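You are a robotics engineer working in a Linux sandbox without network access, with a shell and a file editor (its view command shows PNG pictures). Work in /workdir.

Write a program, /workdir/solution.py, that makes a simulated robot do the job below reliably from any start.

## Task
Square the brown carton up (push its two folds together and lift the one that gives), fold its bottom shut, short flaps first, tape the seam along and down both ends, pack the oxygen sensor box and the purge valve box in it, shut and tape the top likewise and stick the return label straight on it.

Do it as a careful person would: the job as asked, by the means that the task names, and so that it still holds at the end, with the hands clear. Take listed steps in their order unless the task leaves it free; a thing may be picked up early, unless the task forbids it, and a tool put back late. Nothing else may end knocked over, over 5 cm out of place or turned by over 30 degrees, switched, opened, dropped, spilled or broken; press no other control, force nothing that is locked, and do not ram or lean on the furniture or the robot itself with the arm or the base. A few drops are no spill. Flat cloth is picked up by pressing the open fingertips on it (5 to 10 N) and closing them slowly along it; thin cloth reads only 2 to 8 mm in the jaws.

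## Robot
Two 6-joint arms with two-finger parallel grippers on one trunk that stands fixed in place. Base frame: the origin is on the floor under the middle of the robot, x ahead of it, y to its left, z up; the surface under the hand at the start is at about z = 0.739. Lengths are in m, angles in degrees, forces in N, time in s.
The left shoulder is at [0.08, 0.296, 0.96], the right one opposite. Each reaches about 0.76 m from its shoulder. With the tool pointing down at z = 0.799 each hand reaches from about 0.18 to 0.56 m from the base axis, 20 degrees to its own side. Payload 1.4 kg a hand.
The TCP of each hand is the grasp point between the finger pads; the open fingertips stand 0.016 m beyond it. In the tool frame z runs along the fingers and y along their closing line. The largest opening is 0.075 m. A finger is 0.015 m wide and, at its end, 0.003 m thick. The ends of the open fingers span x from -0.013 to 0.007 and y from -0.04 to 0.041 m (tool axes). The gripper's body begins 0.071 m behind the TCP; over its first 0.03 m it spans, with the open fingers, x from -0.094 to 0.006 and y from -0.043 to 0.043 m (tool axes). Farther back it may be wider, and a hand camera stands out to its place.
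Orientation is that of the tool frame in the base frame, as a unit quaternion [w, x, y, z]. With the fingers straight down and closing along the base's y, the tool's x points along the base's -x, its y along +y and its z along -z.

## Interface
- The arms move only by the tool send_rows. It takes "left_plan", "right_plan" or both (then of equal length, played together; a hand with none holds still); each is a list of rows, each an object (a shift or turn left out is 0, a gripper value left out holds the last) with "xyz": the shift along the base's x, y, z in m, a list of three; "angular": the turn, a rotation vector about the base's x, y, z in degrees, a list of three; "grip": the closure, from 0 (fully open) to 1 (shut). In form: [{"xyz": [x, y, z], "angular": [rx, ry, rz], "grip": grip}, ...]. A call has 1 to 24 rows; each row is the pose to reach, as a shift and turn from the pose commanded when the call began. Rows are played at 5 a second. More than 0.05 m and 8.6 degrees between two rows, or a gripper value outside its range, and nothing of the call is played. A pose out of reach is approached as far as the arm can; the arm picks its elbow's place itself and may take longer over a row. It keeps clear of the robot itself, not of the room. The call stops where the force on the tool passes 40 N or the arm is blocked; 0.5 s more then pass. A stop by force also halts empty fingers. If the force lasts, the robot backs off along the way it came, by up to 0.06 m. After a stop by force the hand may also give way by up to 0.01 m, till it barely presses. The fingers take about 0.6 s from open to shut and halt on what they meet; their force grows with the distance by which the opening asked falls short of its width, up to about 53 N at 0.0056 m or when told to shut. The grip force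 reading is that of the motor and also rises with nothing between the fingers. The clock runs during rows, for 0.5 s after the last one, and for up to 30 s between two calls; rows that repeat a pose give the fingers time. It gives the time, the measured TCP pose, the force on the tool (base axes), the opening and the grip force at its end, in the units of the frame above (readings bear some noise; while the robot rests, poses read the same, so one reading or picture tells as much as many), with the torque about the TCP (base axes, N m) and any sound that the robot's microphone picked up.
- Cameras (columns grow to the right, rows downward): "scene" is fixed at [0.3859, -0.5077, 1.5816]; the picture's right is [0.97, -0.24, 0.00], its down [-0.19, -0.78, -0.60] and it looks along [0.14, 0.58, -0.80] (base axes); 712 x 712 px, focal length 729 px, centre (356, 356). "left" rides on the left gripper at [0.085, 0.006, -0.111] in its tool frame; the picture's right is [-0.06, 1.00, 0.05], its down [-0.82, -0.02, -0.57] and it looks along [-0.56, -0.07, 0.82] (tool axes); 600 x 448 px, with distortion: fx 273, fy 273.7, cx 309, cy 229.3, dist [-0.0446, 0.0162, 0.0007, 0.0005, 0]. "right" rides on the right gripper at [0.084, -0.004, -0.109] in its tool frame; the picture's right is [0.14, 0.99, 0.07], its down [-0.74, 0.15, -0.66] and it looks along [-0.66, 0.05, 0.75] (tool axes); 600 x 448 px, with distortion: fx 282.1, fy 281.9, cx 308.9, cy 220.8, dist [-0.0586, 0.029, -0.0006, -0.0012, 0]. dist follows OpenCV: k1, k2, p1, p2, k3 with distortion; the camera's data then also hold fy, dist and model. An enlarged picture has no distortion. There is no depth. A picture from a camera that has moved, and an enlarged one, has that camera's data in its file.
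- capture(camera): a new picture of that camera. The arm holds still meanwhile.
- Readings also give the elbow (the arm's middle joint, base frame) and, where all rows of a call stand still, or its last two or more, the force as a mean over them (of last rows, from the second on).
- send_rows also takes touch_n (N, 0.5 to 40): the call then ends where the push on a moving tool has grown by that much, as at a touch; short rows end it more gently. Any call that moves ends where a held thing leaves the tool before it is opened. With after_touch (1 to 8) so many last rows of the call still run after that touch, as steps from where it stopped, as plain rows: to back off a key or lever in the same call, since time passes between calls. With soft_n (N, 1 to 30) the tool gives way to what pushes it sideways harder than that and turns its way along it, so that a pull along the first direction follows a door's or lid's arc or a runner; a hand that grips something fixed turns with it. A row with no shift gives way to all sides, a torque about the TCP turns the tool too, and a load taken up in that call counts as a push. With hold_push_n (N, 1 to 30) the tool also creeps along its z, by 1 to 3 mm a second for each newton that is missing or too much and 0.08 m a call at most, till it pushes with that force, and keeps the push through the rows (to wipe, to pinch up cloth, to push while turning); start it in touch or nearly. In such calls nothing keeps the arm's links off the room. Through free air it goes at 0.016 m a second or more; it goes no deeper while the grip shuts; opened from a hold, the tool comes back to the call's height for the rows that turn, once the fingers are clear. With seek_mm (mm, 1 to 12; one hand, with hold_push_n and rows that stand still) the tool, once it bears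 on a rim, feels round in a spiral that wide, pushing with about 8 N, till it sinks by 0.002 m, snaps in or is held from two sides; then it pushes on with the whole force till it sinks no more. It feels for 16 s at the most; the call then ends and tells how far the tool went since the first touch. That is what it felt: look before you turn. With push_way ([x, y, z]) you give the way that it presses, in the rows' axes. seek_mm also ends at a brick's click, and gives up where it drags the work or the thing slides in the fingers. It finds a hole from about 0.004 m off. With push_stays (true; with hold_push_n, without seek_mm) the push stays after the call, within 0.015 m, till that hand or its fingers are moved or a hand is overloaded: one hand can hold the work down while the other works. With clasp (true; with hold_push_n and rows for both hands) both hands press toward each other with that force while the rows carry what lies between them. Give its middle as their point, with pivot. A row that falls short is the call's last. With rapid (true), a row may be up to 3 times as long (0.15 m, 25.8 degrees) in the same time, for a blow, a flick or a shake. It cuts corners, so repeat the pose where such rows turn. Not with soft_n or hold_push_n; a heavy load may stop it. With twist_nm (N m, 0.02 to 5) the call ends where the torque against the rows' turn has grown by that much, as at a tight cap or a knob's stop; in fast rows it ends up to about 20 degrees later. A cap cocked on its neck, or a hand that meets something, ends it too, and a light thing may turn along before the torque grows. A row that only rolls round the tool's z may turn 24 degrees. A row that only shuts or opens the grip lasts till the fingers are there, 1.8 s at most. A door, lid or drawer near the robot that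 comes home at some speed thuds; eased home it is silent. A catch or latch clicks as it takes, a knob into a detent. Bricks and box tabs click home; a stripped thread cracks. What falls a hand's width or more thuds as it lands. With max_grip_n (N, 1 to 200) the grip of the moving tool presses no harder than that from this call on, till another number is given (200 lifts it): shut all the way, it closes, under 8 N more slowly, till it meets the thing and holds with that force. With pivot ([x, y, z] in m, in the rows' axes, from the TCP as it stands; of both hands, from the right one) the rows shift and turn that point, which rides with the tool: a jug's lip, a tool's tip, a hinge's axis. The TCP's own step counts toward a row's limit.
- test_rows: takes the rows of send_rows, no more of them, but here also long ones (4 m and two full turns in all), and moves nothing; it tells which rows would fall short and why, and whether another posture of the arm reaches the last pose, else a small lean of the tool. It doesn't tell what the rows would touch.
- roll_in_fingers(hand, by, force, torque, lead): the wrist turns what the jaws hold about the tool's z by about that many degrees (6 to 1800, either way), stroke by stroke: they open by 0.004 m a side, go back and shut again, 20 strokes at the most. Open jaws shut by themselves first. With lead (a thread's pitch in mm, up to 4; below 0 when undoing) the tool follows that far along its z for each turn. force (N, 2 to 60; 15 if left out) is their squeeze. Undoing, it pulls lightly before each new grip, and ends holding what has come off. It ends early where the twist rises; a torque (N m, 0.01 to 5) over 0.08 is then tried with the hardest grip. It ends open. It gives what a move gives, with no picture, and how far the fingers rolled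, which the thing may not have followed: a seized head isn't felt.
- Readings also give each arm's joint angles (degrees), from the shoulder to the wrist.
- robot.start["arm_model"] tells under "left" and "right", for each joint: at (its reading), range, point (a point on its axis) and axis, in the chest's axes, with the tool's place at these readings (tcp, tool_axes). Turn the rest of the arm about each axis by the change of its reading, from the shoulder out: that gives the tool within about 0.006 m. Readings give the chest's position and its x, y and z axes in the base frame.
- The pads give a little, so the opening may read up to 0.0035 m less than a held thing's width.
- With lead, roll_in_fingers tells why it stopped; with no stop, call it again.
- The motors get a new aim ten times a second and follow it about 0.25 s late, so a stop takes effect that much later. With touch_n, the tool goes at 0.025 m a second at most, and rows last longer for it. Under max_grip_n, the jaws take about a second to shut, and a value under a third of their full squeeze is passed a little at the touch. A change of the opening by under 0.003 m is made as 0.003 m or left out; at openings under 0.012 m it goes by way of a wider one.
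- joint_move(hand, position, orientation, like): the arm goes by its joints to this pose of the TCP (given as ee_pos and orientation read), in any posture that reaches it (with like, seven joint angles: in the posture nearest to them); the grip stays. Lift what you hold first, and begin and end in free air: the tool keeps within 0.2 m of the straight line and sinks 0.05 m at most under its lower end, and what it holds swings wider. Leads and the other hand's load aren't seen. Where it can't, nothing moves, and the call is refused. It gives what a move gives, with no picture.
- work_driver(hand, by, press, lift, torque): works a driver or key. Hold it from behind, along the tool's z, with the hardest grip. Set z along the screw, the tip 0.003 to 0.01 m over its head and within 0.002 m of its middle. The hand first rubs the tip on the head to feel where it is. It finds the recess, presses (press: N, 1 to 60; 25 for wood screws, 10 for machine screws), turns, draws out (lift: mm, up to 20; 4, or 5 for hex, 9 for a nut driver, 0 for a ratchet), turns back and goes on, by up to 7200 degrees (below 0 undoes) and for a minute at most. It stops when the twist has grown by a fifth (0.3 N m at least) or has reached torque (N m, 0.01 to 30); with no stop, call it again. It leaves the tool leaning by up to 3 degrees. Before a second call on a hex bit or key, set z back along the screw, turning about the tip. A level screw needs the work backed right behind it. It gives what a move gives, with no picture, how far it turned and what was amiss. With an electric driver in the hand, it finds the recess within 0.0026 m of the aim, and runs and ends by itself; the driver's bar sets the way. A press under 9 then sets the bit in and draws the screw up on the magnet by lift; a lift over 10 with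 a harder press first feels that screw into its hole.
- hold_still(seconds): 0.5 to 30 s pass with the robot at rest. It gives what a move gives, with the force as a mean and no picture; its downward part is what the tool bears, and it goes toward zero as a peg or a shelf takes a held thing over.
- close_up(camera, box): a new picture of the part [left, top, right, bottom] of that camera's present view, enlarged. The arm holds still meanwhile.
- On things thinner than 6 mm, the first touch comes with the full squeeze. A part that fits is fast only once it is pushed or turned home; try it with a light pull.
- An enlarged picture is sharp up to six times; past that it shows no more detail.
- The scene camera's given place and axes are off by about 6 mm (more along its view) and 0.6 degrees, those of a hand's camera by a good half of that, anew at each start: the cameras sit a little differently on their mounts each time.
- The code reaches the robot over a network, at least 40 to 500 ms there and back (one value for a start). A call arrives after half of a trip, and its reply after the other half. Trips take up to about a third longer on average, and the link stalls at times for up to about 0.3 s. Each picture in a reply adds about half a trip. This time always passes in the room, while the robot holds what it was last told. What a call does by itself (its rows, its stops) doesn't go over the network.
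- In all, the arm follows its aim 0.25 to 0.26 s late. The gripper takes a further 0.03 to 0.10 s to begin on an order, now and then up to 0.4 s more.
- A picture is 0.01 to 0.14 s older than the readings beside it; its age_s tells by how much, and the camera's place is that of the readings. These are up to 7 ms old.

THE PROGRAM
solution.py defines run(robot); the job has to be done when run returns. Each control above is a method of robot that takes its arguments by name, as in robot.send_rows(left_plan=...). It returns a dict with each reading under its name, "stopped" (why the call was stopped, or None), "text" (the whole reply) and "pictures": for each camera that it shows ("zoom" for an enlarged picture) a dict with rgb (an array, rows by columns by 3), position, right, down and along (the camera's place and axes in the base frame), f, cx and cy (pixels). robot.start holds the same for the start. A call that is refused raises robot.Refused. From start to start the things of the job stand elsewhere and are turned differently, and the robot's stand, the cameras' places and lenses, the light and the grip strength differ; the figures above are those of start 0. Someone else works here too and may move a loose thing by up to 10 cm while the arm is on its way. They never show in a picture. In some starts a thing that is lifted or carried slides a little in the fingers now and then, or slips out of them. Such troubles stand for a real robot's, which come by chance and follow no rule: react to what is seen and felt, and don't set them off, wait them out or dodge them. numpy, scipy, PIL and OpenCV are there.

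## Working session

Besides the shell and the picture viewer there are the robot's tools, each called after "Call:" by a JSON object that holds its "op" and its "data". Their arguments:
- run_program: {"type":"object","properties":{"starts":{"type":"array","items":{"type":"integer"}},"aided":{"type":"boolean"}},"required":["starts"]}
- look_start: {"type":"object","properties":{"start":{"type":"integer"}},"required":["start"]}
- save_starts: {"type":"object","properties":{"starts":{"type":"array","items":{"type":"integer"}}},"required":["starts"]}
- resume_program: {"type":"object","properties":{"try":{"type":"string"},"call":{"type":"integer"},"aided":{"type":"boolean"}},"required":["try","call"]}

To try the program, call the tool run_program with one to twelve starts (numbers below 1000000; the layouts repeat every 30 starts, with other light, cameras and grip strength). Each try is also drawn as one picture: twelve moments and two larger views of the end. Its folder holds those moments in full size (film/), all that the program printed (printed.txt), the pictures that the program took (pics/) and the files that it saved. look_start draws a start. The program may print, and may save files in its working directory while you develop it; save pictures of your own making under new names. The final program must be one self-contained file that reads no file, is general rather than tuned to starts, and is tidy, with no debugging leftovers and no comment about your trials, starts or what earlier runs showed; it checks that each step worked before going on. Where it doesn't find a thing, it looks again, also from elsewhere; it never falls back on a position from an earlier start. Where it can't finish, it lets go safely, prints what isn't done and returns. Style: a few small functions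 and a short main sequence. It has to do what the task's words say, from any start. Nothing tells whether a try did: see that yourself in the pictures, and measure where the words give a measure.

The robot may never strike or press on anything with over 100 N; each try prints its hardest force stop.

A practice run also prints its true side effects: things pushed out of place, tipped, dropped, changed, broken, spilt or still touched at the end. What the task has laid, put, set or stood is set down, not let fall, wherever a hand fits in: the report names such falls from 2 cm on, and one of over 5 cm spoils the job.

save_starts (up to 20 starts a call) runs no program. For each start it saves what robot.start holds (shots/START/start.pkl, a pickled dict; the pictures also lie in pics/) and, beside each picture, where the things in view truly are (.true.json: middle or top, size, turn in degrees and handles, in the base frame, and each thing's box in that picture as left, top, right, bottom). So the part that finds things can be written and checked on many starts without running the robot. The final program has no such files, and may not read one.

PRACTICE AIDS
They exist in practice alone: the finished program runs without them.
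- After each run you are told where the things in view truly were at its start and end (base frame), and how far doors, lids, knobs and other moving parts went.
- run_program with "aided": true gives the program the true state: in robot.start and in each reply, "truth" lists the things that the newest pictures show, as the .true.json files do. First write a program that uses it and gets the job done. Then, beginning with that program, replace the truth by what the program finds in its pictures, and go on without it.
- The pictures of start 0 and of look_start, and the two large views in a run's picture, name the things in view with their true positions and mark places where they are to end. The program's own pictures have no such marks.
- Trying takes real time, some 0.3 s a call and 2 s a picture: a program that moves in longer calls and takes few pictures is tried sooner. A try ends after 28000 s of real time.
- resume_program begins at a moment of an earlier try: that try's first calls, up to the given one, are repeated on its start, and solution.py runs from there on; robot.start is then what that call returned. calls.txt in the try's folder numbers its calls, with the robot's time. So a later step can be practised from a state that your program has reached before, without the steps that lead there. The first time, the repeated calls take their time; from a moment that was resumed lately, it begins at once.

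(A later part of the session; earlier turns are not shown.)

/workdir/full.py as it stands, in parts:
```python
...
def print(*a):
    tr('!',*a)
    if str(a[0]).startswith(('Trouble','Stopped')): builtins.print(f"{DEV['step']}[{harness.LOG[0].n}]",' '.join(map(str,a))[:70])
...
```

View /workdir/tmp/s.png

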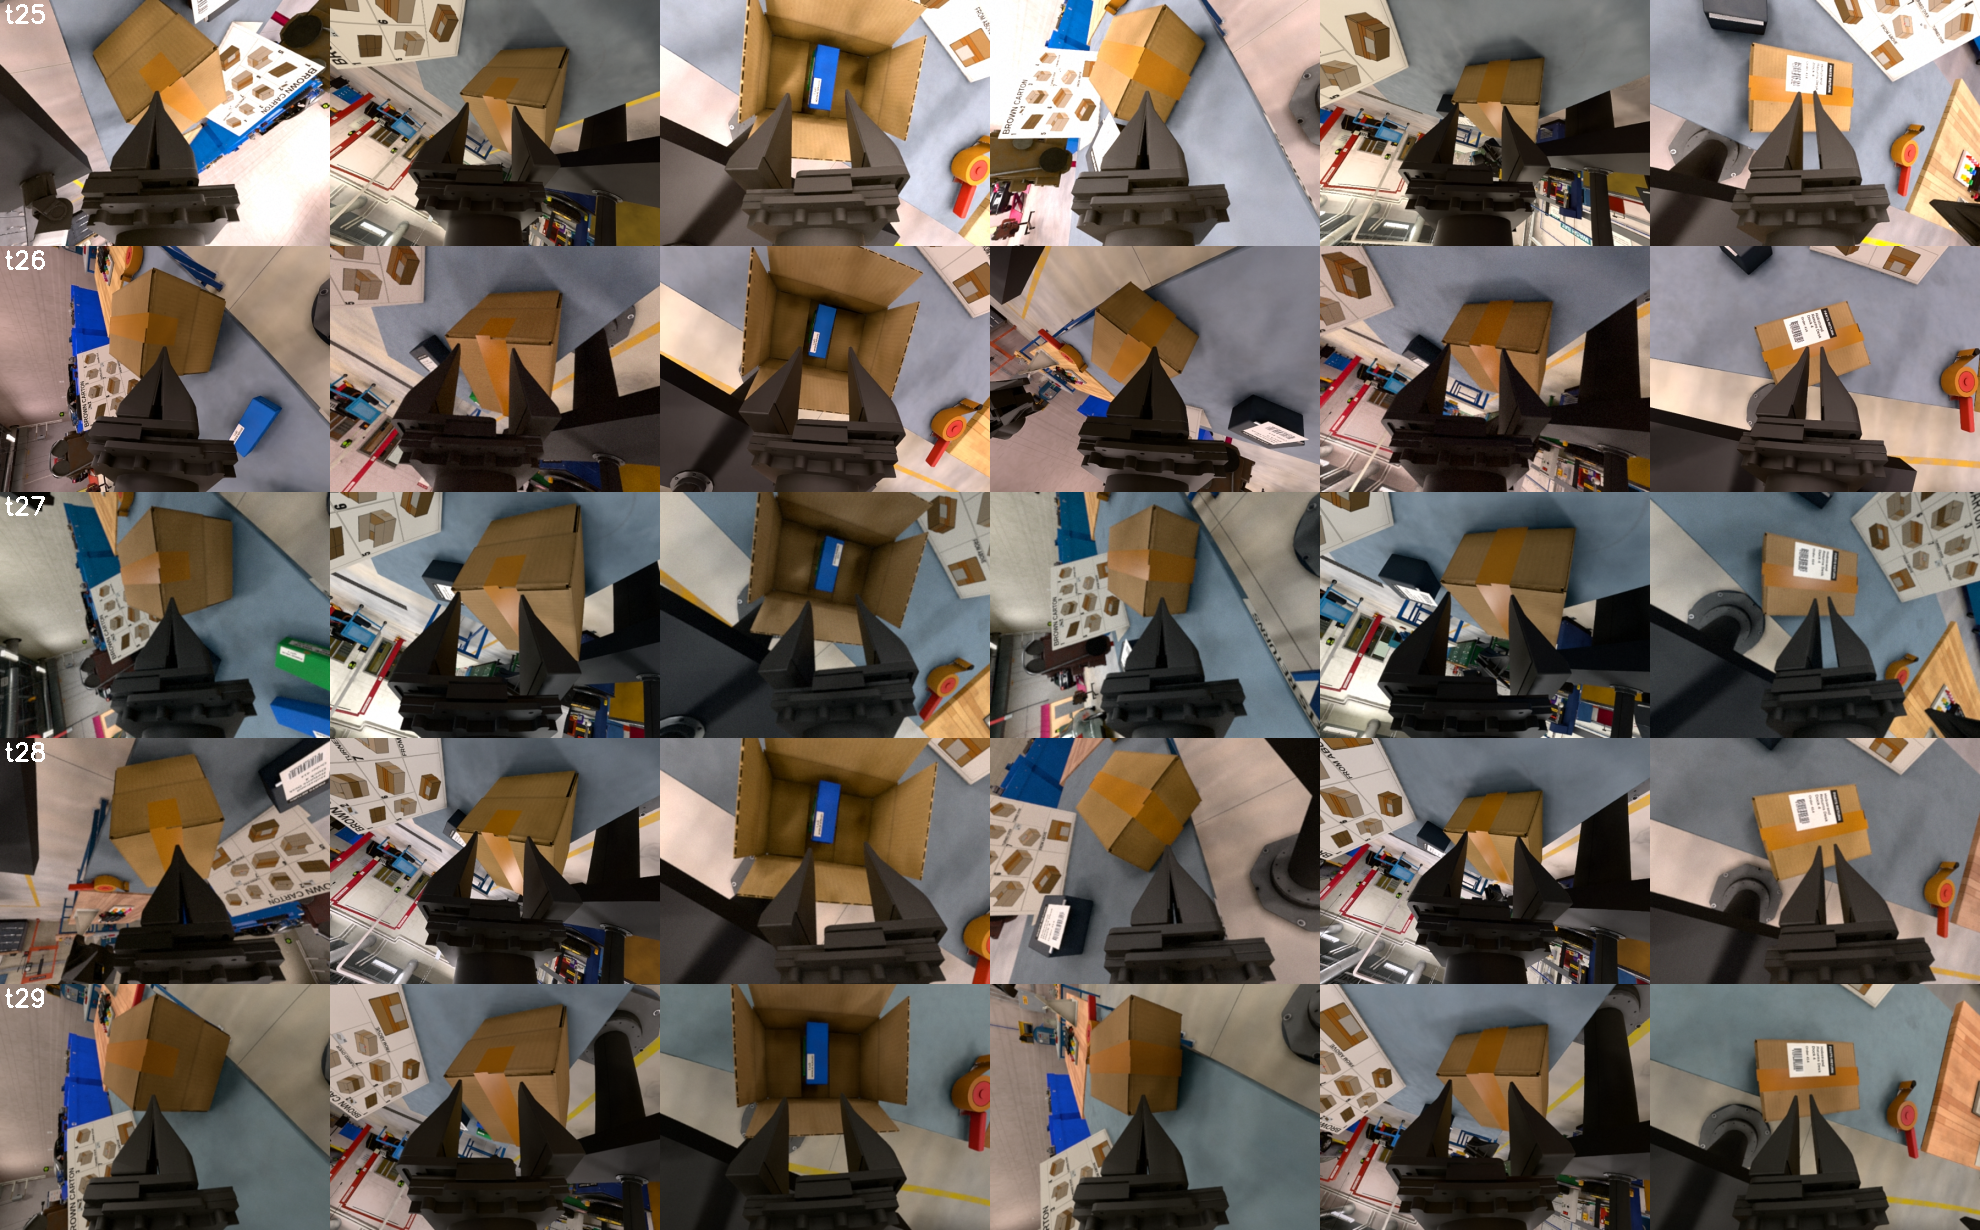

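```bash
cd /workdir && python3 - <<'E'
import glob,os,cv2,numpy as np
def pics(s):
    run=f'runs/152_start{s}'
    calls=[l.split() for l in open(f'{run}/calls.txt') if l[0].isdigit()]
    caps=[int(c[0]) for c in calls if c[3] in('capture','close_up')]
    return caps,sorted(glob.glob(f'{run}/pics/*.png'),key=lambda f:int(os.path.basename(f).split('_')[0]))[3:]
ims=[]
for s,n,back in((24,377,2),(29,380,2),(21,318,0),(21,321,0),(21,588,0)):
    c,p=pics(s); ims.append(cv2.imread(p[c.index(n)-back]))
f=cv2.imread(sorted(glob.glob('runs/152_start21/film/*.png'))[-1]); ims.append(cv2.resize(f,(600,448),interpolation=cv2.INTER_AREA))
cv2.imwrite('tmp/s.png',np.vstack([np.hstack(ims[:3]),np.hstack(ims[3:])]))
E
cmp solution.py runs/152_start20/solution.py && echo same; grep -n '#' solution.py | grep -v '# ---' | head
```

```text
same
1677:    if abs(left.rest - right.rest) > 14:  # the pushes would not balance, so the lower flap goes first and is held
```

View /workdir/tmp/s.png

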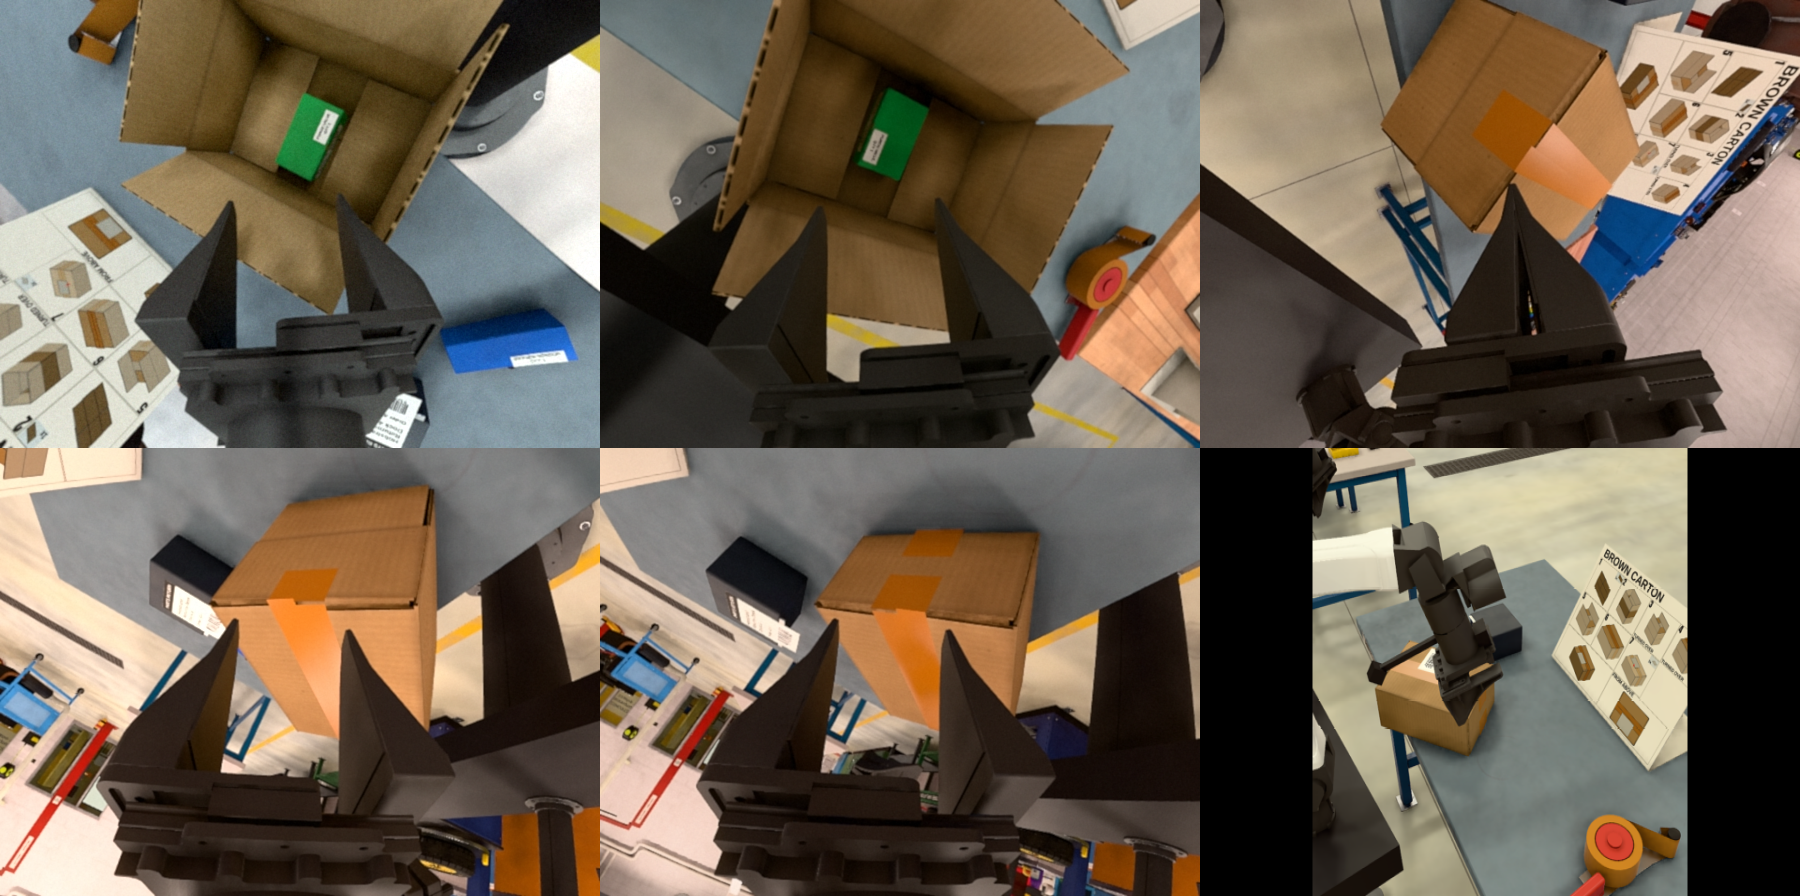

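```bash
cd /workdir && wc -l solution.py && cmp solution.py runs/152_*/solution.py && echo same_as_run_152 && python -c "import ast;ast.parse(open('solution.py').read());print('parses')" && grep -nE "open\(|truth|imwrite|np\.load|pickle|\.save\(" solution.py | head
```

```text
2225 solution.pycmp: invalid --ignore-initial value ‘runs/152_start21/solution.py’
cmp: Try 'cmp --help' for more information.
```

```bash
cd /workdir && md5sum solution.py runs/152_*/solution.py; python -c "import ast;ast.parse(open('solution.py').read());print('parses')"; grep -nE "\bopen\(|truth|imwrite|np\.load|pickle|\.save\(" solution.py | head
```

```text
351bd82d4a4c5ed8e73e95f480f45947  solution.py
351bd82d4a4c5ed8e73e95f480f45947  runs/152_start20/solution.py
351bd82d4a4c5ed8e73e95f480f45947  runs/152_start21/solution.py
351bd82d4a4c5ed8e73e95f480f45947  runs/152_start22/solution.py
351bd82d4a4c5ed8e73e95f480f45947  runs/152_start23/solution.py
351bd82d4a4c5ed8e73e95f480f45947  runs/152_start24/solution.py
351bd82d4a4c5ed8e73e95f480f45947  runs/152_start25/solution.py
351bd82d4a4c5ed8e73e95f480f45947  runs/152_start26/solution.py
351bd82d4a4c5ed8e73e95f480f45947  runs/152_start27/solution.py
351bd82d4a4c5ed8e73e95f480f45947  runs/152_start28/solution.py
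351bd82d4a4c5ed8e73e95f480f45947  runs/152_start29/solution.py
parses
```

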